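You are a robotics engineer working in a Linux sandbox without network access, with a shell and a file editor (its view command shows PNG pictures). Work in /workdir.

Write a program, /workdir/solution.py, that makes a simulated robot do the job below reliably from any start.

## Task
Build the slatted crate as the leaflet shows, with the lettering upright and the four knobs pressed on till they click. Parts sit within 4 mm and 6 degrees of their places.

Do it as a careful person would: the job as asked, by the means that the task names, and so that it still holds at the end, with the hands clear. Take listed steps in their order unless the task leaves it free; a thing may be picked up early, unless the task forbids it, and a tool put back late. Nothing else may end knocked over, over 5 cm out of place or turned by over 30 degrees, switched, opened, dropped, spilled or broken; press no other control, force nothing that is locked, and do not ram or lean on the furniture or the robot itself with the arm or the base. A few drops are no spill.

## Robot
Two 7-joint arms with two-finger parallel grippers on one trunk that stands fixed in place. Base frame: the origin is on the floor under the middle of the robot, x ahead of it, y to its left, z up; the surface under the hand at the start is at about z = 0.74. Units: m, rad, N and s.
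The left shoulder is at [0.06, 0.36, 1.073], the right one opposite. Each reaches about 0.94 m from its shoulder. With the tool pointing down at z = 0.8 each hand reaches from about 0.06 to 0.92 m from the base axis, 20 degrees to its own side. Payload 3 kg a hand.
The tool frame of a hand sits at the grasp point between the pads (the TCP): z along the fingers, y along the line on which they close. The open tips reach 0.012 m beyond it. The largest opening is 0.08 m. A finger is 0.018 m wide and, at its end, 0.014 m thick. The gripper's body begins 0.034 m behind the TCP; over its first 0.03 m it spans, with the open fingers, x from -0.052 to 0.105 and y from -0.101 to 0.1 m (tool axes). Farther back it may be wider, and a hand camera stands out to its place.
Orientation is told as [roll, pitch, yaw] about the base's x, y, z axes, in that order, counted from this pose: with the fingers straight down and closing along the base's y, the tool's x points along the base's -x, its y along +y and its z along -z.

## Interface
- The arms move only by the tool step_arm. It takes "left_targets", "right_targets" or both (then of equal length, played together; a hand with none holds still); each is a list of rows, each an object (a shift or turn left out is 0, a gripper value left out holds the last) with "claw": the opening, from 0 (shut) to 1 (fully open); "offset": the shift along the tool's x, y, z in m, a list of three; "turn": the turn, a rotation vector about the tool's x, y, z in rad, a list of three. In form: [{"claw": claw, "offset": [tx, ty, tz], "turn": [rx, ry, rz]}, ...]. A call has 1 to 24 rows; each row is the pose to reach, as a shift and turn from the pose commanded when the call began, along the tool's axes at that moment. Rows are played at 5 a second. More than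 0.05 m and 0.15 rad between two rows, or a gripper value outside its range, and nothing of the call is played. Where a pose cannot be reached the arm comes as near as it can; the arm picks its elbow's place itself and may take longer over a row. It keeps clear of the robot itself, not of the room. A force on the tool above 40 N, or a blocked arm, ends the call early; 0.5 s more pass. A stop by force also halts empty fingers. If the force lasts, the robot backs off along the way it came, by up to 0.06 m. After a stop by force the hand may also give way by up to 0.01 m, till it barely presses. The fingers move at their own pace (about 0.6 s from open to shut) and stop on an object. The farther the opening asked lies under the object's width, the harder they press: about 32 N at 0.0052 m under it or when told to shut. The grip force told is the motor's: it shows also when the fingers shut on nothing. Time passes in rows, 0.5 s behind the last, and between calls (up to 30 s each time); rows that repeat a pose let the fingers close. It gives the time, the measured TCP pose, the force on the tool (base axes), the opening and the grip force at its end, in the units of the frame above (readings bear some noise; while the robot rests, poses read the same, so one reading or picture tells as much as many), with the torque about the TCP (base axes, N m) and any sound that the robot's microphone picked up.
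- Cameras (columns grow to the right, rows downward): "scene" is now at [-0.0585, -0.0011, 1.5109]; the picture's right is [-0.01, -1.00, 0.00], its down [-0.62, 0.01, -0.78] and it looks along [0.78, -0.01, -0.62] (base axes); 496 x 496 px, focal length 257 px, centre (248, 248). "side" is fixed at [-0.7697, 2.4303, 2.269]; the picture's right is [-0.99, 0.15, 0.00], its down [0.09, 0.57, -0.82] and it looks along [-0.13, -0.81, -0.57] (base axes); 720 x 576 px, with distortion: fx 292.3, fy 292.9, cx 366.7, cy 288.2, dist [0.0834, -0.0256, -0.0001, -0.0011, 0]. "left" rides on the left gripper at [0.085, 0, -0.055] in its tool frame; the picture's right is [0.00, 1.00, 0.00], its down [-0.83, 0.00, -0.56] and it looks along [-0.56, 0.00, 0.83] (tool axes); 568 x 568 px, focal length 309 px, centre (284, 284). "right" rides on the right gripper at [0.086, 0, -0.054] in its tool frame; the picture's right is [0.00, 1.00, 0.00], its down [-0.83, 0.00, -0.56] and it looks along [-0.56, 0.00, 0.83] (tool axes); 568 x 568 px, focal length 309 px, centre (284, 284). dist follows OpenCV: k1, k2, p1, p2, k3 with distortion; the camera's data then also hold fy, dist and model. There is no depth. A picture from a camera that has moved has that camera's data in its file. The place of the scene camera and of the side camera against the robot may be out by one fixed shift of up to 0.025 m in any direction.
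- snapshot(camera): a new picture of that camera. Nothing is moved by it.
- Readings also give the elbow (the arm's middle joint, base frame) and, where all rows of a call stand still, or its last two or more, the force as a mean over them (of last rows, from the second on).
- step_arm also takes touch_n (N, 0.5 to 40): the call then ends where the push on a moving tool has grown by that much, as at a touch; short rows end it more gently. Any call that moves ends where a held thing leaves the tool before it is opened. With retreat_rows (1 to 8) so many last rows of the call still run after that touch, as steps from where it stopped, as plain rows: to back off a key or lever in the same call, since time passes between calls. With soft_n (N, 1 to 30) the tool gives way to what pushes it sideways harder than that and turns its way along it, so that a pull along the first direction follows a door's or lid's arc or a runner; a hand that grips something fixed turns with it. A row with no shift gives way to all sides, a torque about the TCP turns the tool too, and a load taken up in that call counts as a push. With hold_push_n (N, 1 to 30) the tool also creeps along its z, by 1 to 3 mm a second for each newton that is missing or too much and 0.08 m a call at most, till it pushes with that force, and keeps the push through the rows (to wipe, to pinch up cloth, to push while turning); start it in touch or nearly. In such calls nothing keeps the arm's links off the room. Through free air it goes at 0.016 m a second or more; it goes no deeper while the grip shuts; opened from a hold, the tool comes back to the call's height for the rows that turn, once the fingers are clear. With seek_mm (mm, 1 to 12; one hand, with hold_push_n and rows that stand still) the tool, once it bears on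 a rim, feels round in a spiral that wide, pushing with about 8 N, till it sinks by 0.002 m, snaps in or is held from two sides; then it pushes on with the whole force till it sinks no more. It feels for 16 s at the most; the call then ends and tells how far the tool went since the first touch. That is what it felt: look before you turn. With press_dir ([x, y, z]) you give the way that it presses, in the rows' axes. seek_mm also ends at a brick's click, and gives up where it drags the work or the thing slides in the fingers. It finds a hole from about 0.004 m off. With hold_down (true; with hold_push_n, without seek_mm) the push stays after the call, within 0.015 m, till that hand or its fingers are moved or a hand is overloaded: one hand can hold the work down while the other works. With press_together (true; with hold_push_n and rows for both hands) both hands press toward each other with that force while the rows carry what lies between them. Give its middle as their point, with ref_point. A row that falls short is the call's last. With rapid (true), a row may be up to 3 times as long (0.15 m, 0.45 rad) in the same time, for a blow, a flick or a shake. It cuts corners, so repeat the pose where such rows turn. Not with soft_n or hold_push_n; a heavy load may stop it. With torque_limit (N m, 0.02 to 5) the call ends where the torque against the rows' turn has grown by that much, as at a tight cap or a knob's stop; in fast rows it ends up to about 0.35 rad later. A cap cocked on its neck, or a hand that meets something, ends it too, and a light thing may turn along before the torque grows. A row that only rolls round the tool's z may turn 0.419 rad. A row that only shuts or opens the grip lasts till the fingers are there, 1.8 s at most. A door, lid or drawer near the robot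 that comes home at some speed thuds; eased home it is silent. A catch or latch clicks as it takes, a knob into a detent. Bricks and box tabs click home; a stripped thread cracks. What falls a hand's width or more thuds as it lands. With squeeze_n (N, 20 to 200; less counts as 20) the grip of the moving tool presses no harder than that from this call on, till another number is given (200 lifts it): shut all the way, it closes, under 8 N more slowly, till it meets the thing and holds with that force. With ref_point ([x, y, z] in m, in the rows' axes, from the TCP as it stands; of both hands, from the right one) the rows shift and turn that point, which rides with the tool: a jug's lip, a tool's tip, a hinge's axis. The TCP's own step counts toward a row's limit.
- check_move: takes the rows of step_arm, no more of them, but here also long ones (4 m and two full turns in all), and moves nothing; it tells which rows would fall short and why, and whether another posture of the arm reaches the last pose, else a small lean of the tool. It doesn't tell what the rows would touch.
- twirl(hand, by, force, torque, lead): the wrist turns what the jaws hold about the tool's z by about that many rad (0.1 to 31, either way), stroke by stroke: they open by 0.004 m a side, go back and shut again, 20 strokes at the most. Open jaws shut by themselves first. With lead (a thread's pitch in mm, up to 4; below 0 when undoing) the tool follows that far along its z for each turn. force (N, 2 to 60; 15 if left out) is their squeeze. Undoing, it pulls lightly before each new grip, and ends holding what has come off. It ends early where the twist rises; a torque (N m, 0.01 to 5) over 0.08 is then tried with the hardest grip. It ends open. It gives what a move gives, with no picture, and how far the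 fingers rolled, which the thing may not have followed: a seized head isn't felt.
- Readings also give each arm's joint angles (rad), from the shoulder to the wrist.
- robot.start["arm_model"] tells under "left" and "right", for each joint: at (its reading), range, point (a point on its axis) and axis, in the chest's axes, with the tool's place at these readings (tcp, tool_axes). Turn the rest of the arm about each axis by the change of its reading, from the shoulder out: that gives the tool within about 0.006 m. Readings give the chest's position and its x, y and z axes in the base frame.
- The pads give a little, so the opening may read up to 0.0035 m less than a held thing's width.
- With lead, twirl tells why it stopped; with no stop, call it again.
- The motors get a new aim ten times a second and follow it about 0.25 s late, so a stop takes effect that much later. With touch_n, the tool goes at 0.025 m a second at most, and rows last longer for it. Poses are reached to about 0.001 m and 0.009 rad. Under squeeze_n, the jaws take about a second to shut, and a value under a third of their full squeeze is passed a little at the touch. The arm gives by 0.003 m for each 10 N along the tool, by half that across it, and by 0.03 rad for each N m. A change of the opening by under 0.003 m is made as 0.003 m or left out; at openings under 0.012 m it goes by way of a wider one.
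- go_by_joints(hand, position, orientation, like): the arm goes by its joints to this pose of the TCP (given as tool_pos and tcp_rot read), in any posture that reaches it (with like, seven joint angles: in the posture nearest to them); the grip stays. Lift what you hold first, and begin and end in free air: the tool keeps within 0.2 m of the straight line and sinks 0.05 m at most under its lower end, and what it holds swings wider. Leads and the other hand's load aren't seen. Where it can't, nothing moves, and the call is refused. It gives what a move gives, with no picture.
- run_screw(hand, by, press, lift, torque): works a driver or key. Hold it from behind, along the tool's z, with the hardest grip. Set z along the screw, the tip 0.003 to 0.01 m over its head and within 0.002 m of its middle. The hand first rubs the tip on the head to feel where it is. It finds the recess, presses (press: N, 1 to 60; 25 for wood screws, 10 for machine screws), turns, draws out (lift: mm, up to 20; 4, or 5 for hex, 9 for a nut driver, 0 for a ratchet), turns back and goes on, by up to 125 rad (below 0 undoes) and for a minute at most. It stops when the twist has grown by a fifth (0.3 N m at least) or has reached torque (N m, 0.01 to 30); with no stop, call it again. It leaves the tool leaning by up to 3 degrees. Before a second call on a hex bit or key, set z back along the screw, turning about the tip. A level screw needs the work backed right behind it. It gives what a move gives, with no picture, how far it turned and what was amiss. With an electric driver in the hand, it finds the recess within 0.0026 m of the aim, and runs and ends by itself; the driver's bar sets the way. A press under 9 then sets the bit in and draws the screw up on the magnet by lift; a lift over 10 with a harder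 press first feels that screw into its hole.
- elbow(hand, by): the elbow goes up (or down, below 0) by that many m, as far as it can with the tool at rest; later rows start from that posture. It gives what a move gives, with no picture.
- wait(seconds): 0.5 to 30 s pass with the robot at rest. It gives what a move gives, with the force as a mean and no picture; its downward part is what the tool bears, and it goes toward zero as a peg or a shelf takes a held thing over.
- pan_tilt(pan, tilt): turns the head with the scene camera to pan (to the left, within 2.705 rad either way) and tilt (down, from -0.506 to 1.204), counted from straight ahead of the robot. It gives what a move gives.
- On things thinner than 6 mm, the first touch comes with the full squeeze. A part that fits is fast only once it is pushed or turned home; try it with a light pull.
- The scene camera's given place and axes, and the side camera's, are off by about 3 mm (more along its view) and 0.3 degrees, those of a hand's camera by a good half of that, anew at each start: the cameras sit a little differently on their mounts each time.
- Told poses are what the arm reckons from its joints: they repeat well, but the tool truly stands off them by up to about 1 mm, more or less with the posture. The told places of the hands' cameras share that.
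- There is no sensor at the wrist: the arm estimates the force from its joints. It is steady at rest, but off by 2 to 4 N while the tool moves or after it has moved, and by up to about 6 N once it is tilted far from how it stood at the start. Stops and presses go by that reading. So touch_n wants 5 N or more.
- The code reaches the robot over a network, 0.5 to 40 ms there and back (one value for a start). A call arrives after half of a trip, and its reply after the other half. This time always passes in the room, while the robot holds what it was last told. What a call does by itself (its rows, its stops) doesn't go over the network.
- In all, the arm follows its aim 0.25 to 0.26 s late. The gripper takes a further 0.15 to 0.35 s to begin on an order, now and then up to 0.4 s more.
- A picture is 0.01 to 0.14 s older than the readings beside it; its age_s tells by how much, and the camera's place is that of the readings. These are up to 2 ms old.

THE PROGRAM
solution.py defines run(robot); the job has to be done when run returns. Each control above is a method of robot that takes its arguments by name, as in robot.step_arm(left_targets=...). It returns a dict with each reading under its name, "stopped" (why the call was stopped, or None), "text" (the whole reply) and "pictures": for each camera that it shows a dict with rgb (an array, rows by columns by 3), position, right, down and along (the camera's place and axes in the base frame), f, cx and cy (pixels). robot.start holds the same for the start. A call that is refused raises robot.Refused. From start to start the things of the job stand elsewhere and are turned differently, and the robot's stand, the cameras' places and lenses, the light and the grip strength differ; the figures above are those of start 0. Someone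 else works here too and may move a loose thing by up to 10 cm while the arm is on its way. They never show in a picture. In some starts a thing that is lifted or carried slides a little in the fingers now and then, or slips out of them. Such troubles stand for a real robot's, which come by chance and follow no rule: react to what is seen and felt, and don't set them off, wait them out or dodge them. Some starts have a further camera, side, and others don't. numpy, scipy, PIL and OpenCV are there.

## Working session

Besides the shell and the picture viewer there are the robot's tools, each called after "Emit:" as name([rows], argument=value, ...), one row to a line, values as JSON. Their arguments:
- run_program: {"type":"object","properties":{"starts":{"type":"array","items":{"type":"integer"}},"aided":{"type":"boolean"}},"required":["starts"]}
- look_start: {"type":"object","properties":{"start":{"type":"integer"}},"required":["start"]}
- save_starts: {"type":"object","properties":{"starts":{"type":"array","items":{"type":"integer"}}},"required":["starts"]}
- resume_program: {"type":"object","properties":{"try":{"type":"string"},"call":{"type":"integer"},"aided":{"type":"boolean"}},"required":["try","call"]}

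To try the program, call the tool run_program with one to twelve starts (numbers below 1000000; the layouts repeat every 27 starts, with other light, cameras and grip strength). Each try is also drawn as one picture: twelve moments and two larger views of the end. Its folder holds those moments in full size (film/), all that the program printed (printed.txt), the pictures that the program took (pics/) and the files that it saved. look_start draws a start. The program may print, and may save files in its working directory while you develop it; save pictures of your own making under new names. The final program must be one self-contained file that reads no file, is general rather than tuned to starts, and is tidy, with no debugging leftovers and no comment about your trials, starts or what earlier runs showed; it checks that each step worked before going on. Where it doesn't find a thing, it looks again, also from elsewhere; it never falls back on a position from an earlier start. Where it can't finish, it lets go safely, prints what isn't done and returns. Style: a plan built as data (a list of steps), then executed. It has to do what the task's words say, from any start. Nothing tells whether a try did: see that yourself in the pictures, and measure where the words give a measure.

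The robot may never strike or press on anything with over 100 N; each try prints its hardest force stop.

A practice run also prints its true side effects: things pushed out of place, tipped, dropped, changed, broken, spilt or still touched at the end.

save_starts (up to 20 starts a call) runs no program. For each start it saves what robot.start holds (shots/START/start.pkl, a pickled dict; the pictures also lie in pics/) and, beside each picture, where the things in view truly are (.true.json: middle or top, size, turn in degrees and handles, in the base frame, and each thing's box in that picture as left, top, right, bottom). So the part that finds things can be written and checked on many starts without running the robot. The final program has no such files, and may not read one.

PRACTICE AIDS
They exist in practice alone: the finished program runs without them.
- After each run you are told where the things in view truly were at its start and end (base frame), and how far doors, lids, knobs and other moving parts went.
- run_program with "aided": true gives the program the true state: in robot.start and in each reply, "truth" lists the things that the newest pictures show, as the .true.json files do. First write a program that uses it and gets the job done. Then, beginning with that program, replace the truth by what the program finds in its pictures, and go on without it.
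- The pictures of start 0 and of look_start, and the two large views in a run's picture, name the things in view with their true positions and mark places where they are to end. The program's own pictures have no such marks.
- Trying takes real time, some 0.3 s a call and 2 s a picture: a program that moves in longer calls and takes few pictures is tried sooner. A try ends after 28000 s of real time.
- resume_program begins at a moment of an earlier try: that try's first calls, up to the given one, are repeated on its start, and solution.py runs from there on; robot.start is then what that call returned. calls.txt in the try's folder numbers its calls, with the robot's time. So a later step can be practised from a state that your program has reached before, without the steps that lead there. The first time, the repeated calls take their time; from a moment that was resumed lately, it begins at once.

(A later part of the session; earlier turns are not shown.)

```bash
cd /workdir && cat src/b_vision.py src/b_vision2.py
```

```text
# ---------------------------------------------------------------- pictures

NOMINAL_MOUNT = shift(0.085, 0, -0.055) @ turn(y=-np.arctan2(85, 125)) @ turn(z=np.pi / 2)


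def finger_bodies(tool, opening):
    return [Body('finger', turn(z=angle) @ shift(y=opening / 2), tool) for angle in (0, np.pi)]


def hand_bodies(tool, opening):
    return finger_bodies(tool, opening) + [Body('palm', np.eye(4), tool), Body('camera', np.eye(4), tool)]


def out_of_sight(camera, points, blockers, owner=None):
    """Which points lie behind the blockers, or so near their outline that edges would mix."""
    covered = np.zeros(len(points), bool)
    for body in blockers:
        to_body = inv(body.world)
        eye = apply(to_body, camera)
        rays = apply(to_body, points) - eye
        rays[np.abs(rays) < 1e-9] = 1e-9
        margin = -1.3 * MM if body is owner else 1.0 * MM
        low, high = body.shape.boxes[:, 0] - margin - eye, body.shape.boxes[:, 1] + margin - eye
        a, b = low[:, None] / rays, high[:, None] / rays
        enter, leave = np.minimum(a, b).max(2), np.maximum(a, b).min(2)
        covered |= ((enter < leave) & (leave > 0) & (enter < 1 - 2 * MM / norm(rays))).any(0)
    return covered


class View:
    """A picture of a hand's camera, with a map for each colour that tells the things apart."""

    def __init__(self, picture, tool, mount, hands):
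        self.tool, self.mount = tool, mount
        self.focal, self.centre = picture['f'], np.array([picture['cx'], picture['cy']]) - 0.5
        self.hands = hands
        rgb = np.asarray(picture['rgb'], np.float32)
        self.image = cv2.GaussianBlur(rgb, (0, 0), 0.7)
        self.clear = self.mask_without(self.hands)
        self.colours = self.sort_colours(rgb)

    @property
    def camera(self):
        return self.tool.pose @ self.mount.pose

    def project(self, points):
        local = apply(inv(self.camera), points)
        depth = np.maximum(local[..., 2], 1e-4)
        return local[..., :2] / depth[..., None] * self.focal + self.centre, depth

    @staticmethod
    def read(layer, pixels):
        """A layer's values at a 2-D array of pixel positions; zero outside the picture."""
        return cv2.remap(layer, np.clip(pixels, -9, 9999).astype(np.float32), None, cv2.INTER_LINEAR)

    def mask_without(self, bodies):
        mask = np.ones(self.image.shape[:2], np.uint8)
        for body in bodies:
            for box in body.shape.boxes:
                pixels, depth = self.project(apply(body.world, list(itertools.product(*box.T))))
                if depth.min() > 0.005:
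                    cv2.fillConvexPoly(mask, cv2.convexHull(np.clip(pixels, -9999, 9999).astype(np.int32)), 0)
        return cv2.erode(mask, np.ones((5, 5), np.uint8)).astype(np.float32)

    def sort_colours(self, rgb):
        """Colours are judged against the red table's, which cancels cast and exposure."""
        level = np.log(cv2.GaussianBlur(rgb, (0, 0), 1.2) + 6)
        red, warm, bright = level[..., 0] - level[..., 1], level[..., 1] - level[..., 2], level[..., 1]
        reddish = (red > 0.22) & (red - warm > 0.2)
        if reddish.sum() < 500:
            reddish = red - warm >= np.percentile(red - warm, 99)
        red = red / max(np.median(red[reddish]), 0.25)
        warm, bright = warm - np.median(warm[reddish]), bright - np.median(bright[reddish])
        tinted = ramp(warm, 0.06, 0.14)
        green = ramp(-red, 0.25, 0.6) * ramp(warm, -0.07, 0.02)
        wood = tinted * ramp(red, -0.2, 0.05)
        maps = {'green': green, 'wood': wood, 'light': wood * ramp(bright, 0.0, 0.45),
                'table': (1 - tinted) * ramp(red, 0.25, 0.5), 'part': np.maximum(green, wood),
                'white': (1 - tinted) * ramp(-red, -0.4, -0.2) * ramp(bright, 0.2, 0.6)}
        return {name: layer.astype(np.float32) for name, layer in maps.items()}

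    def hidden(self, points, blockers, owner=None):
        if len(points) == 0 or len(blockers) == 0:
            return np.zeros(len(points), bool)
        pixels, depth = self.project(points)
        corners, corner_depth = self.project(np.array([apply(body.world, body.shape.corners) for body in blockers]))
        overlap = (corners.min(1) < pixels.max(0) + 4) & (corners.max(1) > pixels.min(0) - 4)
        near = itertools.compress(blockers, overlap.all(1) & (corner_depth.min(1) < depth.max()))
        return out_of_sight(self.camera[:3, 3], points, near, owner)

    def visible_edges(self, body, blockers):
        """Indices of the body's edge points that should show in this picture."""
        shape = body.shape
        towards = apply(inv(body.world), self.camera[:3, 3]) - shape.points
        front_a, front_b = (towards * shape.normal_a).sum(1) > 0, (towards * shape.normal_b).sum(1) > 0
        points = apply(body.world, shape.points)
        pixels, _ = self.project(points)
        inside = ((pixels > 8) & (pixels < np.array(self.image.shape[1::-1]) - 9)).all(1)
        index = np.flatnonzero(((front_a != front_b) | (front_a & shape.sharp)) & inside)
        return index[~self.hidden(points[index], list(blockers) + self.hands, body)]

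    def seek_edges(self, pixels, across, reach):
        """For each point: how far across lies the likeliest edge (pixels), and its contrast."""
        offsets = np.arange(-2 * reach - 1.5, 2 * reach + 1.6, 0.5)
        line = pixels[:, None] + offsets[:, None] * across[:, None]
        along = across[:, None, ::-1] * [1, -1]
        profile = sum(self.read(self.image, line + side * along) for side in (-1.5, 0, 1.5)) / 3
        slope = norm(profile[:, 2:] - profile[:, :-2])
        left, here, right = slope[:, :-2], slope[:, 1:-1], slope[:, 2:]
        place = offsets[2:-2] + 0.25 * (right - left) / np.maximum(2 * here - left - right, 1e-6)
        contrast = here / (norm(profile[:, 2:-2]) + 40) * ((here > left) & (here >= right))
        best = np.argmax(contrast / (contrast + 0.1) * np.exp(-0.5 * (offsets[2:-2] / reach) ** 2), 1)
        rows = np.arange(len(pixels))
        return np.clip(place[rows, best], -99, 99), contrast[rows, best]


# ---------------------------------------------------------------- fitting shapes to pictures

def slack(moves, turns):
    """How far a pose may be off: mm along and degrees about each of its own axes."""
    return np.r_[np.broadcast_to(moves, 3) * MM, np.broadcast_to(turns, 3) * DEG]


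def match_edges(view, body, index, reach):
    """Edge points, their misfit in pixels, its change as they move, their weight and contrast."""
    pose, camera = body.world, view.camera
    points = apply(pose, body.shape.points[index])
    pixels, depth = view.project(points)
    along = view.project(points + body.shape.steps[index] @ pose[:3, :3].T)[0] - pixels
    across = unit(along)[:, ::-1] * [1, -1]
    misfit, contrast = view.seek_edges(pixels, across, reach)
    change = np.c_[across * view.focal, -(across * (pixels - view.centre)).sum(1)] / depth[:, None]
    return points, misfit, change @ camera[:3, :3].T, np.minimum(norm(along) / 6, 1.5), contrast


def fit(views, bodies, free, blockers=(), reaches=(4, 2.5, 1.5, 1, 1)):
    """Moves the free frames ({frame: slack}) till the bodies' edges lie on those in the pictures."""
    column = {frame: slice(6 * i, 6 * i + 6) for i, frame in enumerate(free)}
    begun = {frame: frame.pose for frame in free}
    stiffness = np.concatenate(list(free.values())) ** -2.0
    blockers = list(dict.fromkeys([*bodies, *blockers]))
    seen = []
    for stage, reach in enumerate(np.repeat(reaches, 2)):
        if stage % 6 == 0:
            seen = [(view, body, view.visible_edges(body, blockers)) for view in views for body in bodies]
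        drift = np.concatenate([to_twist(inv(begun[frame]) @ frame.pose) for frame in free])
        normal, pull = np.diag(stiffness), -stiffness * drift
        for view, body, index in seen:
            if len(index) == 0:
                continue
            points, misfit, change, weight, contrast = match_edges(view, body, index, reach)
            weight = weight * ramp(contrast, 0.008, 0.06) / (1 + (misfit / (0.5 * reach)) ** 2) ** 2
            jacobian = np.zeros((len(index), len(pull)))
            movers = [(frame, frame.world, 1) for frame in body.chain()]
            for frame, pose, sign in movers + [(view.tool, view.tool.pose, -1), (view.mount, view.camera, -1)]:
                if frame in column:
                    lever = np.cross(points - pose[:3, 3], change)
                    jacobian[:, column[frame]] += sign * np.c_[change @ pose[:3, :3], lever @ pose[:3, :3]]
            normal += jacobian.T @ (jacobian * weight[:, None])
            pull += jacobian.T @ (weight * misfit)
        step = np.linalg.solve(normal, pull)
        for frame in free:
            frame.pose = frame.pose @ from_twist(step[column[frame]])


def edge_support(views, bodies, blockers=()):
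    """The share of the bodies' visible edges that the pictures show where they should be."""
    blockers = list(dict.fromkeys([*bodies, *blockers]))
    found, expected = 0.0, 1.0
    for view, body in itertools.product(views, bodies):
        index = view.visible_edges(body, blockers)
        if len(index):
            _, misfit, _, weight, contrast = match_edges(view, body, index, 1)
            found += (weight * (np.abs(misfit) < 1) * ramp(contrast, 0.01, 0.03)).sum()
            expected += weight.sum()
    return found / expected


def colour_support(views, body, blockers=()):
    """The share of the body's bulk that has its colour in the pictures; None if none of it shows."""
    shape = body.shape
    points = apply(body.world, shape.core)
    others = [other for other in blockers if other is not body]
    found = expected = 0.0
    for view in views:
        pixels = view.project(points)[0][None]
        shows = view.read(view.clear, pixels)[0] * ~view.hidden(points, others)
        found += (shows * view.read(view.colours[shape.colour.replace('light', 'wood')], pixels)[0]).sum()
        expected += shows.sum()
    return found / expected if expected > 0.08 * len(points) else None


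# ---------------------------------------------------------------- finding things on the table

class Overview:
    """Pictures laid over each other as seen from above, without the things that are known already."""

    CELL = 3 * MM
    ORIGIN = np.array([0.36, -0.78])
    SIZE = (250, 540)

    def __init__(self, views, known=()):
        self.views, self.layers = views, {}
        self.masks = [view.clear * view.mask_without(known) for view in views]
        self.places = np.stack(np.indices(self.SIZE), -1) * self.CELL + self.ORIGIN

    def readings(self, colour, height):
        """For each picture: its colour map at that height, and how much it counts at each place."""
        points = np.dstack([self.places, np.full(self.SIZE, height)])
        for view, mask in zip(self.views, self.masks):
            pixels, _ = view.project(points)
            rays = view.camera[:3, 3] - points
            yield view.read(view.colours[colour], pixels), view.read(mask, pixels) / (rays ** 2).sum(2) ** 2

    def layer(self, colour, height):
        key = colour, round(height / MM)
        if key not in self.layers:
            values, weights = map(np.array, zip(*self.readings(colour, height)))
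            self.layers[key] = ((values * weights).sum(0) / (weights.sum(0) + 1)).astype(np.float32)
        return self.layers[key]

    def pattern(self, bodies):
        """What the bodies look like from above: (colour, height, stencil) for each level."""
        centre = bodies[0].middle[:2]
        radius = max(norm(apply(body.world, body.shape.corners)[:, :2] - centre).max() for body in bodies)
        half = 3 * int(radius / self.CELL + 6) + 1
        tops = [(apply(body.world, list(itertools.product(*box.T))), body.shape.colour)
                for body in bodies for box in body.shape.boxes]
        label = np.zeros((2 * half + 1, 2 * half + 1), np.uint8)
        levels = []
        for corners, colour in sorted(tops, key=lambda top: top[0][:, 2].max()):
            height = corners[:, 2].max()
            level = next((old for old in levels if old[0] == colour and height - old[1] < 6 * MM), (colour, height))
            levels += [level] * (level not in levels)
            outline = np.round((corners[:, 1::-1] - centre[::-1]) / MM + half).astype(np.int32)
            cv2.fillConvexPoly(label, cv2.convexHull(outline), levels.index(level) + 1)
        pattern = []
        for number, (colour, height) in enumerate(levels, 1):
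            inside = label == number
            alike = np.isin(label, [i for i, level in enumerate(levels, 1) if level[0] == colour])
            if number == 1 and len(bodies) > 1:
                colour, inside, alike = 'part', label > 0, label > 0
            around = cv2.dilate(inside.astype(np.uint8), np.ones((21, 21), np.uint8)).astype(bool) & ~alike
            if inside.sum() > 60 and around.sum() > 60:
                pattern.append((colour, height, (inside / inside.sum() - around / around.sum()).astype(np.float32)))
        return pattern

    def find(self, bodies, turns, count=3, allowed=1.0):
        """The likeliest poses of bodies[0], with the rest riding on it, shifted and turned on the table."""
        pattern = self.pattern(bodies)
        best, best_turn = np.full(self.SIZE, -1.0), np.zeros(self.SIZE)
        for angle in turns:
            score = 0
            for colour, height, stencil in pattern:
                size = len(stencil)
                spin = cv2.getRotationMatrix2D((size // 2, size // 2), angle / DEG, 1)
                kernel = cv2.resize(cv2.warpAffine(stencil, spin, (size, size)), (size // 3, size // 3),
                                    interpolation=cv2.INTER_AREA) * 9 / len(pattern)
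                score = score + cv2.filter2D(self.layer(colour, height), -1, kernel, borderType=cv2.BORDER_CONSTANT)
            best_turn[score > best] = angle
            best = np.maximum(best, score)
        best = best * allowed
        centred = shift(*-bodies[0].middle[:2]) @ bodies[0].world
        found = []
        for _ in range(count):
            cell = np.unravel_index(np.argmax(best), self.SIZE)
            found.append((best[cell], shift(*self.places[cell]) @ turn(z=best_turn[cell]) @ centred))
            best[norm(self.places - self.places[cell]) < 20 * MM] = -1
        return found

    def table(self):
        red = np.max([values * (weights > 1) for values, weights in self.readings('table', TABLE_Z)], 0)
        red = cv2.morphologyEx((red > 0.5).astype(np.uint8), cv2.MORPH_OPEN, np.ones((9, 9), np.uint8))
        centre, size, angle = cv2.minAreaRect(self.places[red > 0].astype(np.float32))
        across = (angle + 90 * (size[0] > size[1]) + 90) % 180 - 90
        return Table(shift(*centre, TABLE_Z) @ turn(z=across * DEG), np.sort(size) / 2)


class Table(namedtuple('Table', 'pose half')):
    """The table's top; its x axis points to the wall behind it."""

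    def inset(self, points):
        """How far the points lie inside the table's edge."""
        local = (points[..., :2] - self.pose[:2, 3]) @ self.pose[:2, :2]
        return (self.half - np.abs(local)).min(-1)


# ---------------------------------------------------------------- finding a part in any pose

class Traces:
    """The edges and the colour in a picture that the known things do not account for."""

    BINS = 12

    def __init__(self, view, known, colour):
        self.view = view
        image = np.clip(70 * np.log(view.image / 20 + 1), 0, 255).astype(np.uint8)
        dx, dy = (cv2.Sobel(image, cv2.CV_32F, *order) for order in ((1, 0), (0, 1)))
        slant = np.arctan2(2 * (dx * dy).sum(2), (dx ** 2 - dy ** 2).sum(2)) / 2 + np.pi / 2
        edges = (cv2.Canny(image, 14, 24, L2gradient=True) > 0) & (view.clear > 0)
        explained = np.full(edges.shape, np.nan, np.float32)
        for body in known:
            index = view.visible_edges(body, known)
            points, steps = body.shape.points[index], body.shape.steps[index]
            for a, b in zip(*(view.project(apply(body.world, points + side * steps))[0] for side in (-0.5, 0.5))):
                cv2.line(explained, np.int32(a.round()), np.int32(b.round()), np.arctan2(*(b - a)[::-1]), 2)
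        edges &= ~(np.abs(np.sin(slant - explained)) < 0.4)
        self.distances = np.array([
            cv2.distanceTransform(np.uint8(~edges | (np.abs(np.sin(slant - angle)) > 0.27)), cv2.DIST_L2, 3)
            for angle in np.arange(self.BINS) * np.pi / self.BINS])
        alike = [body for body in known if (body.shape.colour, colour) in ((colour, colour), ('light', 'wood'))]
        tint = cv2.morphologyEx(view.colours[colour], cv2.MORPH_CLOSE, np.ones((7, 7), np.uint8))
        self.tint = cv2.GaussianBlur(tint * (0.65 + 0.35 * view.mask_without(alike)), (0, 0), 1.5)
        self.shows = np.pad(view.clear[1:-1, 1:-1], 1)

    def cells(self, pixels):
        return tuple(np.clip(pixels[..., i] + 0.5, 0, self.shows.shape[1 - i] - 1).astype(np.int32) for i in (1, 0))

    def colour_at(self, points):
        cells = self.cells(self.view.project(points)[0])
        return np.array([(self.tint[cells] * self.shows[cells]).sum(1), self.shows[cells].sum(1)])

    def edges_at(self, shape, index, poses, blur):
        eyes = np.einsum('ni,nij->nj', self.view.camera[:3, 3] - poses[:, :3, 3], poses[:, :3, :3])
        front_a, front_b = (eyes @ normal[index].T > (normal * shape.points).sum(1)[index]
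                            for normal in (shape.normal_a, shape.normal_b))
        pixels = self.view.project(spread(poses, shape.points[index]))[0]
        along = self.view.project(spread(poses, (shape.points + shape.steps)[index]))[0] - pixels
        bins = np.round(np.arctan2(along[..., 1], along[..., 0]) * self.BINS / np.pi).astype(np.int32) % self.BINS
        cells = self.cells(pixels)
        weight = ((front_a != front_b) + 0.4 * (front_a & front_b & shape.sharp[index])) * self.shows[cells]
        return np.array([(weight / (1 + (self.distances[(bins, *cells)] / blur) ** 2)).sum(1), weight.sum(1)])


class Hunt:
    """Finds a part that lies anyhow: many guesses are improved and thinned out in turns."""

    def __init__(self, views, shape, known):
        self.shape, self.traces = shape, [Traces(view, known, shape.colour) for view in views]
        self.chance = np.random.default_rng(0)

    @staticmethod
    def share(counts):
        found, expected = sum(counts)
        return found / (expected + 0.15 * expected.max() + 1e-6)

    def colour(self, poses, count):
        points = spread(poses, self.shape.core[np.linspace(0, len(self.shape.core) - 1, count).astype(int)])
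        return self.share(trace.colour_at(points) for trace in self.traces)

    def score(self, poses, count=140, blur=1.5):
        index = np.linspace(0, len(self.shape.points) - 1, count).astype(int)
        return self.colour(poses, count // 2) * self.share(trace.edges_at(self.shape, index, poses, blur)
                                                           for trace in self.traces)

    def jolted(self, poses, size):
        extent = (self.shape.high - self.shape.low) ** 2
        jolts = self.chance.normal(0, size, (len(poses), 6)) * (self.chance.random((len(poses), 6)) < 0.5)
        change = np.tile(np.eye(4), (len(poses), 1, 1))
        change[:, :3, :3] = Rotation.from_rotvec(2.5 * jolts[:, 3:] / np.sqrt(extent.sum() - extent)).as_matrix()
        change[:, :3, 3] = jolts[:, :3] * (1 + 2 * (extent > 0.01))
        return poses @ shift(*self.shape.middle) @ change @ shift(*-self.shape.middle)

    def strewn(self, relief, centre, radius, count=200000):
        """Poses round the centre, each about on top of what stands there."""
        shape, chance = self.shape, self.chance
        turns = (Rotation.from_rotvec(chance.uniform(0, 2 * np.pi, (count, 1)) * UP)
                 * Rotation.create_group('O')[chance.integers(24, size=count)])
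        poses = np.tile(shift(*centre), (count, 1, 1))
        poses[:, :3, :3] = turns.as_matrix()
        poses[:, :2, 3] += chance.normal(0, radius / 2, (count, 2))
        poses = self.jolted(poses @ shift(*-shape.middle), 12 * MM)
        poses[:, 2, 3] -= np.quantile(relief.gaps(spread(poses, chance.choice(shape.core, 12))), 0.1, 1)
        return poses[(np.abs(poses[:, 2, :3]) @ (shape.high - shape.low) < 0.14) & (poses[:, 2, 3] < TABLE_Z + 0.2)]

    def best(self, poses):
        poses = poses[np.argsort(-self.colour(poses, 8))[:20000]]
        for blur, keep, points in ((6, 2500, 40), (4, 600, 60), (2.5, 150, 90), (1.5, 50, 140)):
            scores = self.score(poses, points, blur)
            order = np.argsort(-scores)
            bins = np.c_[poses[order, :3, 3] / 0.01, np.abs(poses[order, 2, :3]) * 4].round()
            order = order[np.sort(np.unique(bins, axis=0, return_index=True)[1])[:keep]]
            poses, scores = poses[order], scores[order]
            for _ in range(int(60 / blur)):
                trials = self.jolted(poses, 0.8 * blur * MM)
                gains = self.score(trials, points, blur)
                poses[gains > scores], scores = trials[gains > scores], np.maximum(gains, scores)
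        return poses[np.argsort(-scores)[:6]]


def face_picture(views, pose, half_x, half_y):
    """The brightness of an oblong round the pose, a pixel to the mm, as seen from its z; None if it faces away."""
    facing = [unit(view.camera[:3, 3] - pose[:3, 3]) @ pose[:3, 2] for view in views]
    xs, ys = np.meshgrid(np.arange(-half_x, half_x + 1), np.arange(half_y, -half_y - 1, -1))
    points = apply(pose, np.dstack([xs, ys, 0 * xs]) * MM)
    pictures = [view.read(view.image, view.project(points)[0]).mean(2) * share ** 2
                for view, share in zip(views, facing) if share > 0.25]
    return sum(pictures) if pictures else None


def uprightness(views, part):
    """Above zero if the part's z points to its top, as told by a knob's hole or a slat's lettering."""
    if part.kind == 'knob':
        ends = [face_picture(views, part.world @ turn(x=angle) @ shift(z=10 * MM), 7, 7) for angle in (0, np.pi)]
        top, bottom = (0.7 if end is None else cv2.blur(end, (3, 3))[5:10, 5:10].min() / np.quantile(end, 0.7)
                       for end in ends)
        return top - bottom
    if part.kind == 'long green slat':
        word = cv2.putText(np.zeros((60, 400), np.uint8), 'HUERTALLO', (0, 50), cv2.FONT_HERSHEY_TRIPLEX, 2, 255, 3)
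        left, top, width, height = cv2.boundingRect(word)
        word = cv2.resize(word[top:top + height, left:left + width], (122, 14), interpolation=cv2.INTER_AREA)
        faces = [face_picture(views, part.world @ spin @ turn(x=np.pi / 2) @ shift(z=3 * MM), 70, 13)
                 for spin in spins(part.kind)]
        return sum(sign * cv2.matchTemplate(np.float32(face), np.float32(word[::sign, ::sign]), cv2.TM_CCOEFF_NORMED).max()
                   for face in faces if face is not None for sign in (1, -1))
    return 1.0 if part.kind == 'post' else part.world[2, 2]
```

```bash
cd /workdir && cat src/c_scene.py src/d_arm.py
```

```text
# ---------------------------------------------------------------- what is known of the scene

IN_SLOT = slack((0.3, 2, 0.05), (6, 0.02, 0.2))
BETWEEN_ARMS = slack(1, 0.1)
FIXTURES = ('floor', 'leaflet', 'post rack', 'long rack', 'short rack')
LOOSE = ('bar',) * 2 + ('knob',) * 4


def resting(pose):
    """The slack of a thing that rests so: it may slide and turn on what carries it."""
    upright = np.abs(pose[2, :3]) == np.abs(pose[2, :3]).max()
    return slack(np.where(upright, 0.3, 10), np.where(upright, 5, 0.1))


class Relief:
    """The height of whatever stands at each place; behind and beside the table stand walls."""

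    CELL = 1.5 * MM
    ORIGIN = np.array([0.36, -0.96])
    SIZE = (540, 1280)

    def __init__(self, bodies, table):
        self.heights = np.full(self.SIZE, 2.0 if table else TABLE_Z, np.float32)
        self.widened = {}
        if table:
            back, side = table.half + (0.02, 0.13)
            self.paint(apply(table.pose, oblong(-1, back, -side, side, 0)))
        boxes = [apply(body.world, list(itertools.product(*box.T))) for body in bodies for box in body.shape.boxes]
        for corners in sorted(boxes, key=lambda corners: corners[:, 2].max()):
            self.paint(corners)

    def cells(self, points):
        return np.round((points[..., :2] - self.ORIGIN) / self.CELL).astype(np.int32)

    def paint(self, corners):
        outline = cv2.convexHull(self.cells(corners)[:, ::-1].copy())
        cv2.fillConvexPoly(self.heights, outline, float(corners[:, 2].max()))

    def gap(self, points, margin):
        return self.gaps(points, margin).min(-1)

    def gaps(self, points, margin=0):
        """The height of each point over anything that stands within margin of it."""
        size = 2 * round(margin / self.CELL) + 1
        if size not in self.widened:
            self.widened[size] = cv2.dilate(self.heights, cv2.getStructuringElement(cv2.MORPH_ELLIPSE, (size, size)))
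        cells = np.clip(self.cells(points), 0, np.array(self.SIZE) - 1)
        return points[..., 2] - self.widened[size][cells[..., 0], cells[..., 1]]


class Scene:
    def __init__(self):
        self.bodies, self.table = [], None

    def all(self, kind):
        return [body for body in self.bodies if body.kind == kind]

    @property
    def floor(self):
        return self.all('floor')[0]

    def loose(self):
        return [body for body in self.bodies if body.parent is None and body.kind not in FIXTURES]

    def racks_for(self, kind):
        return self.all(kind.split()[0] + ' rack')

    def vacant(self, holder, kind):
        """The free places for parts of that kind in a rack or in the crate."""
        taken = [part.pose[:3, 3] for part in self.group(holder)[1:]]
        places = SLOTS.get(holder.kind, PLACES[kind])
        return [place for place in places if all(norm(place[:3, 3] - spot) > 8 * MM for spot in taken)]

    def group(self, root):
        """A thing and the parts that sit in it."""
        return [root] + [body for body in self.bodies if body.parent is root]

    def others(self, bodies):
        return [body for body in self.bodies if body not in bodies]

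    def relief(self, without=(), extra=()):
        return Relief(self.others(without) + list(extra), self.table)

    def likeness(self, views, group, blockers=()):
        """How well edges and colours bear out that these bodies are where they are thought to be."""
        blockers = [*self.others(group), *group, *blockers]
        colours = [colour_support(views, body, blockers) for body in group if body.kind not in SLOTS]
        colours = [share for share in colours if share is not None] or [group[0].kind in SLOTS]
        return edge_support(views, group, blockers) * (np.mean(colours) + min(colours)) / 2

    def best_fit(self, views, bodies, free, frame, starts):
        """Fits with the frame begun at each of these poses and keeps the best; gives its likeness."""
        begun, results = {other: other.pose for other in free}, []
        for start in starts:
            for other, pose in {**begun, frame: start}.items():
                other.pose = pose
            fit(views, bodies, free, self.bodies)
            results.append((self.likeness(views, bodies), {other: other.pose for other in free}))
        likeness, poses = max(results, key=lambda result: result[0])
        for other, pose in poses.items():
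            other.pose = pose
        return likeness

    def settle(self, views, group, poses, watcher=None):
        """Fits a thing on the table, with what it holds; gives its likeness. Slats may lean in their slots."""
        root = group[0]
        free = {root: resting(poses[0]), **({watcher.tool: BETWEEN_ARMS} if watcher else {})}
        on_table = root.kind in FIXTURES or root.apart(poses[0], root.levelled(poses[0])) < 2.5 * MM
        likeness = self.best_fit(views, group, free, root, map(root.levelled, poses) if on_table else poses)
        upright = {slat: slat.pose for slat in group[1:] if 'slat' in slat.kind and root.kind in SLOTS}
        if upright and 0.2 < likeness < 0.8:
            for slat, pose in upright.items():
                leaning = [pose @ shift(z=-16 * MM) @ turn(x=angle * DEG) @ shift(z=16 * MM) for angle in (0, 6, -6)]
                self.best_fit(views, [slat], {slat: IN_SLOT}, slat, leaning)
            likeness = self.best_fit(views, group, {**free, **dict.fromkeys(upright, IN_SLOT)}, root, [root.pose])
            for slat, pose in upright.items():
                slat.pose = pose
        return likeness

    def locate(self, views, group):
        """Looks all over the table for a thing that stands upright. Tells whether it is found."""
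        root, before = group[0], group[0].pose
        overview = Overview(views, self.others(group))
        on_table = self.table.inset(overview.places)
        if root.kind == 'leaflet':
            score, root.pose = overview.find(as_delivered('leaflet edge'), np.arange(-30, 31, 2) * DEG, 1,
                                             on_table > 0.06)[0]
            fit(views, group, {root: resting(root.pose) * 2}, self.bodies, reaches=(10, 6, 3, 2, 1))
            return score > 0.2
        turns = [0] if root.kind == 'knob' else np.arange(0, 360 if len(group) > 1 else 180, 3) * DEG
        found = overview.find(group, turns, 5 if len(group) > 1 else 2, on_table > 0)
        if self.settle(views, group, [pose for _, pose in found]) > 0.25:
            if self.settle(views, group, [root.pose @ shift(*step) for step in NUDGES * 3 * MM]) > 0.35:
                return True
        root.pose = before
        return False

    def confirm(self, views, root):
        """Measures a thing anew where it was last seen. Tells whether it is still there."""
        group, before, watcher = self.group(root), root.pose, views[1] if len(views) == 2 else None
        likeness = self.settle(views, group, [before], watcher)
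        for distance, angle in ((3 * MM, 0), (5 * MM, 2 * DEG), (5 * MM, -2 * DEG), (2 * MM, 0)):
            if likeness < 0.72:
                nearby = [root.pose @ shift(*step) @ turn(z=angle) for step in NUDGES * distance]
                likeness = self.settle(views, group, [root.pose] + nearby, watcher)
        if likeness < 0.45:
            root.pose = before
        return likeness >= 0.45

    def discover(self, views, kind):
        """Adds a thing of that kind that is not known yet, if the pictures show one."""
        group = as_delivered(kind)
        found = self.locate(views, group)
        if found:
            self.bodies += group
        return found

    def track_down(self, views, part, radius):
        """Looks for a missing part in any pose round where it was; gives the likeness of the best find."""
        holders = self.racks_for(part.kind) + [self.floor] * (part.kind != 'knob')
        berths = [(holder, place) for holder in holders for place in self.vacant(holder, part.kind)]
        hunt = Hunt(views, part.shape, self.bodies)
        guesses = [*hunt.best(hunt.strewn(self.relief(), part.middle, radius)),
                   *(holder.pose @ place for holder, place in berths)]
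        self.best_fit(views, [part], {part: slack(8, 8)}, part, guesses)
        pose = part.pose @ turn(x=np.pi * (uprightness(views, part) < 0))
        if part.kind == 'knob':
            pose = pose @ turn(z=np.arctan2(pose[2, 1], pose[2, 0]))
        likeness = self.best_fit(views, [part], {part: slack(8, 8)}, part, [pose])
        self.dbg = hunt.score(part.pose[None])
        for (holder, place), spin in itertools.product(berths, spins(part.kind)):
            if part.apart(part.world, holder.pose @ place @ spin) < (3.5 if holder is self.floor else 7) * MM:
                part.parent, part.pose = holder, place
        return likeness

    def calibrate(self, views):
        """Fits everything at once, which also tells how the cameras sit on the hands."""
        things = self.others(self.all('leaflet'))
        free = {body: slack((10, 10, 0.01), (0.01, 0.01, 5)) for body in things if body.parent is None}
        for body in free:
            body.pose = body.levelled(body.pose)
        free.update({view.mount: slack(2, 0.2) for view in views})
        fit(views, things, free, self.bodies, reaches=(6, 4, 3, 2, 1.5))
        free.update({view.tool: slack(0.4, 0.05) for view in views})
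        fit(views, things, free, self.bodies, reaches=(1.5, 1, 1))


# ---------------------------------------------------------------- the arms

DOWN = np.diag([-1.0, 1.0, -1.0, 1.0])
WIDE = 0.08
FULL_SPAN = 0.715


def hand_pose(x, y, z, yaw=0.0, tilt=0.0):
    """Fingers down, turned by yaw, then tilted so that the camera looks farther ahead."""
    return shift(x, y, z) @ turn(z=yaw) @ DOWN @ turn(y=-tilt)


class Arm:
    def __init__(self, robot, name):
        self.robot, self.name = robot, name
        model = robot.start['arm_model'][name]
        self.shoulder = np.add(model['point'][0], robot.start['chest position'])
        self.side = np.sign(self.shoulder[1])
        self.mid_roll = self.side * np.mean(model['range'][6])
        self.rest = hand_pose(0.66, 0.5 * self.side, 1.02, -0.5 * self.side)
        self.tool, self.mount = Frame(np.eye(4)), Frame(NOMINAL_MOUNT)
        self.grip = Frame(np.eye(4), self.tool)
        self.other = self.load = self.grasp = None
        self.heard = ''
        self.note(robot.start)
        self.aim = self.tool.pose

    def order(self, control, **arguments):
        try:
            return getattr(self.robot, control)(**arguments)
        except self.robot.Refused as refusal:
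            raise OutOfReach(f'{control} was refused: {refusal}') from refusal

    def note(self, reply):
        angles = Rotation.from_euler('xyz', reply[self.name + '_tcp_rot']).as_rotvec()
        self.tool.pose = shift(*reply[self.name + '_tool_pos']) @ turn(*angles) @ DOWN
        self.opening = reply[self.name + '_grip_width']
        self.elbow = np.array(reply[self.name + '_elbow'])
        self.twisted = abs(reply[self.name + '_joint angles'][2]) > 1.3
        self.heard += str(reply.get('heard', ''))

    def wrist(self, poses):
        axis = poses[..., :3, 2]
        flange = poses[..., :3, 3] - 0.207 * axis
        return flange + 0.088 * unit(np.cross(axis, np.cross(self.shoulder - flange, axis)))

    def strain(self, poses, leeway=0):
        """0 for easy poses, up to 3 at the end of the arm's reach, infinite beyond its joints."""
        back = self.shoulder - self.wrist(poses)
        span = norm(back)
        x, y, z = np.moveaxis(np.einsum('...i,...ij->...j', back, poses[..., :3, :3]), -1, 0)
        roll = np.abs(wrap(np.arctan2(y, x) - self.mid_roll))
        forearm = np.arccos(np.clip((span ** 2 + 0.3928 ** 2 - 0.3266 ** 2) / (2 * 0.3928 * span), -1, 1)) + 0.21
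        possible = ((0.25 < span) & (span < FULL_SPAN + 3 * MM * leeway) & (roll < 2.6 + 0.15 * leeway)
                    & (np.arccos(-z / span) - forearm > -0.4 - 0.1 * leeway))
        return np.where(possible, 3 * ramp(span, 0.685, FULL_SPAN) ** 2 + 0.5 * ramp(roll, 0.5, 2.6) ** 2, np.inf)

    def line(self, a, b, step=0.045, angle=0.13):
        """Poses on the straight way from a to b, rolling the way that the wrist can go."""
        ends = []
        for pose in (a, b):
            lean = pose @ DOWN
            yaw = np.arctan2(lean[1, 0] - lean[0, 1], lean[0, 0] + lean[1, 1])
            ahead = self.wrist(pose) - self.shoulder
            easiest = np.arctan2(ahead[1], ahead[0]) + self.mid_roll
            ends.append(np.r_[to_twist(lean @ turn(z=-yaw))[:5], easiest + wrap(yaw - easiest)])
        change = ends[1] - ends[0]
        count = max(1, int(np.ceil(max(norm(change[:3]) / step, (norm(change[3:5]) + abs(change[5])) / angle))))
        return [shift(*row[:3]) @ turn(*row[3:5]) @ turn(z=row[5]) @ DOWN for row in np.linspace(*ends, count + 1)[1:]]

    def play(self, poses, opening=None, **options):
        """Goes through the poses. Tells why the arm stopped early, or None."""
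        claw = {} if opening is None else {'claw': float(np.clip(opening / WIDE, 0, 1))}
        for first in range(0, len(poses), 24):
            batch = poses[first:first + 24]
            twists = [to_twist(inv(self.aim) @ pose).tolist() for pose in batch]
            rows = [{'offset': twist[:3], 'turn': twist[3:], **claw} for twist in twists]
            reply = self.order('step_arm', **{self.name + '_targets': rows}, **options)
            self.note(reply)
            miss = to_twist(inv(batch[-1]) @ self.tool.pose)
            near = norm(miss[:3]) < 1.5 * MM and norm(miss[3:]) < 0.012 and not reply['stopped']
            self.aim = between(batch[-1], self.tool.pose, 0.4 if near else 1.0)
            if self.load and self.opening < 0.45 * self.grasp.width:
                raise Dropped(f'the {self.load.kind} slipped out of the fingers')
            if reply['stopped']:
                return reply['stopped']
            if 'out of reach' in reply['text'] and (norm(miss[:3]) > 4 * MM or norm(miss[3:]) > 0.04):
                raise OutOfReach(f'the {self.name} hand fell short')
        return None

    def move(self, pose, opening=None, step=0.03, **options):
        return self.play(self.line(self.aim, pose, step) + [pose], opening, **options)

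    def untwist(self):
        """Turns the upper arm back about itself, the hand staying where it is."""
        angles = Rotation.from_matrix((self.aim @ DOWN)[:3, :3]).as_euler('xyz')
        self.note(self.order('go_by_joints', hand=self.name, position=self.aim[:3, 3].tolist(),
                             orientation=angles.tolist(), like=[0, 0, 0, 2.1, 0, 1, 0]))
        self.aim = self.tool.pose

    def set_fingers(self, opening):
        self.play([self.aim] * 3, opening)

    def carry(self, part, grasp):
        """From now on the part rides with the hand; the pads have squared it up between them."""
        self.grip.pose = from_twist(to_twist(inv(self.tool.pose) @ part.world @ grasp.pose) * [1, 0, 1, 0, 1, 0])
        part.parent, part.pose = self.grip, inv(grasp.held)
        self.load, self.grasp = part, grasp

    @property
    def hold(self):
        """The hand's pose in the frame of its load."""
        return inv(self.grip.pose @ self.load.pose)

    def bodies(self):
        return hand_bodies(Frame(self.tool.pose), self.opening)

    def look(self):
        picture = self.order('snapshot', camera=self.name)['pictures'][self.name]
        axes = Rotation.from_matrix(np.c_[picture['right'], picture['down'], picture['along']]).as_rotvec()
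        pose = turn(*axes) @ inv(NOMINAL_MOUNT)
        pose[:3, 3] = self.tool.pose[:3, 3]
        self.tool.pose = pose
        return View(picture, Frame(pose), self.mount, self.bodies()[:3] + self.other.bodies())
```

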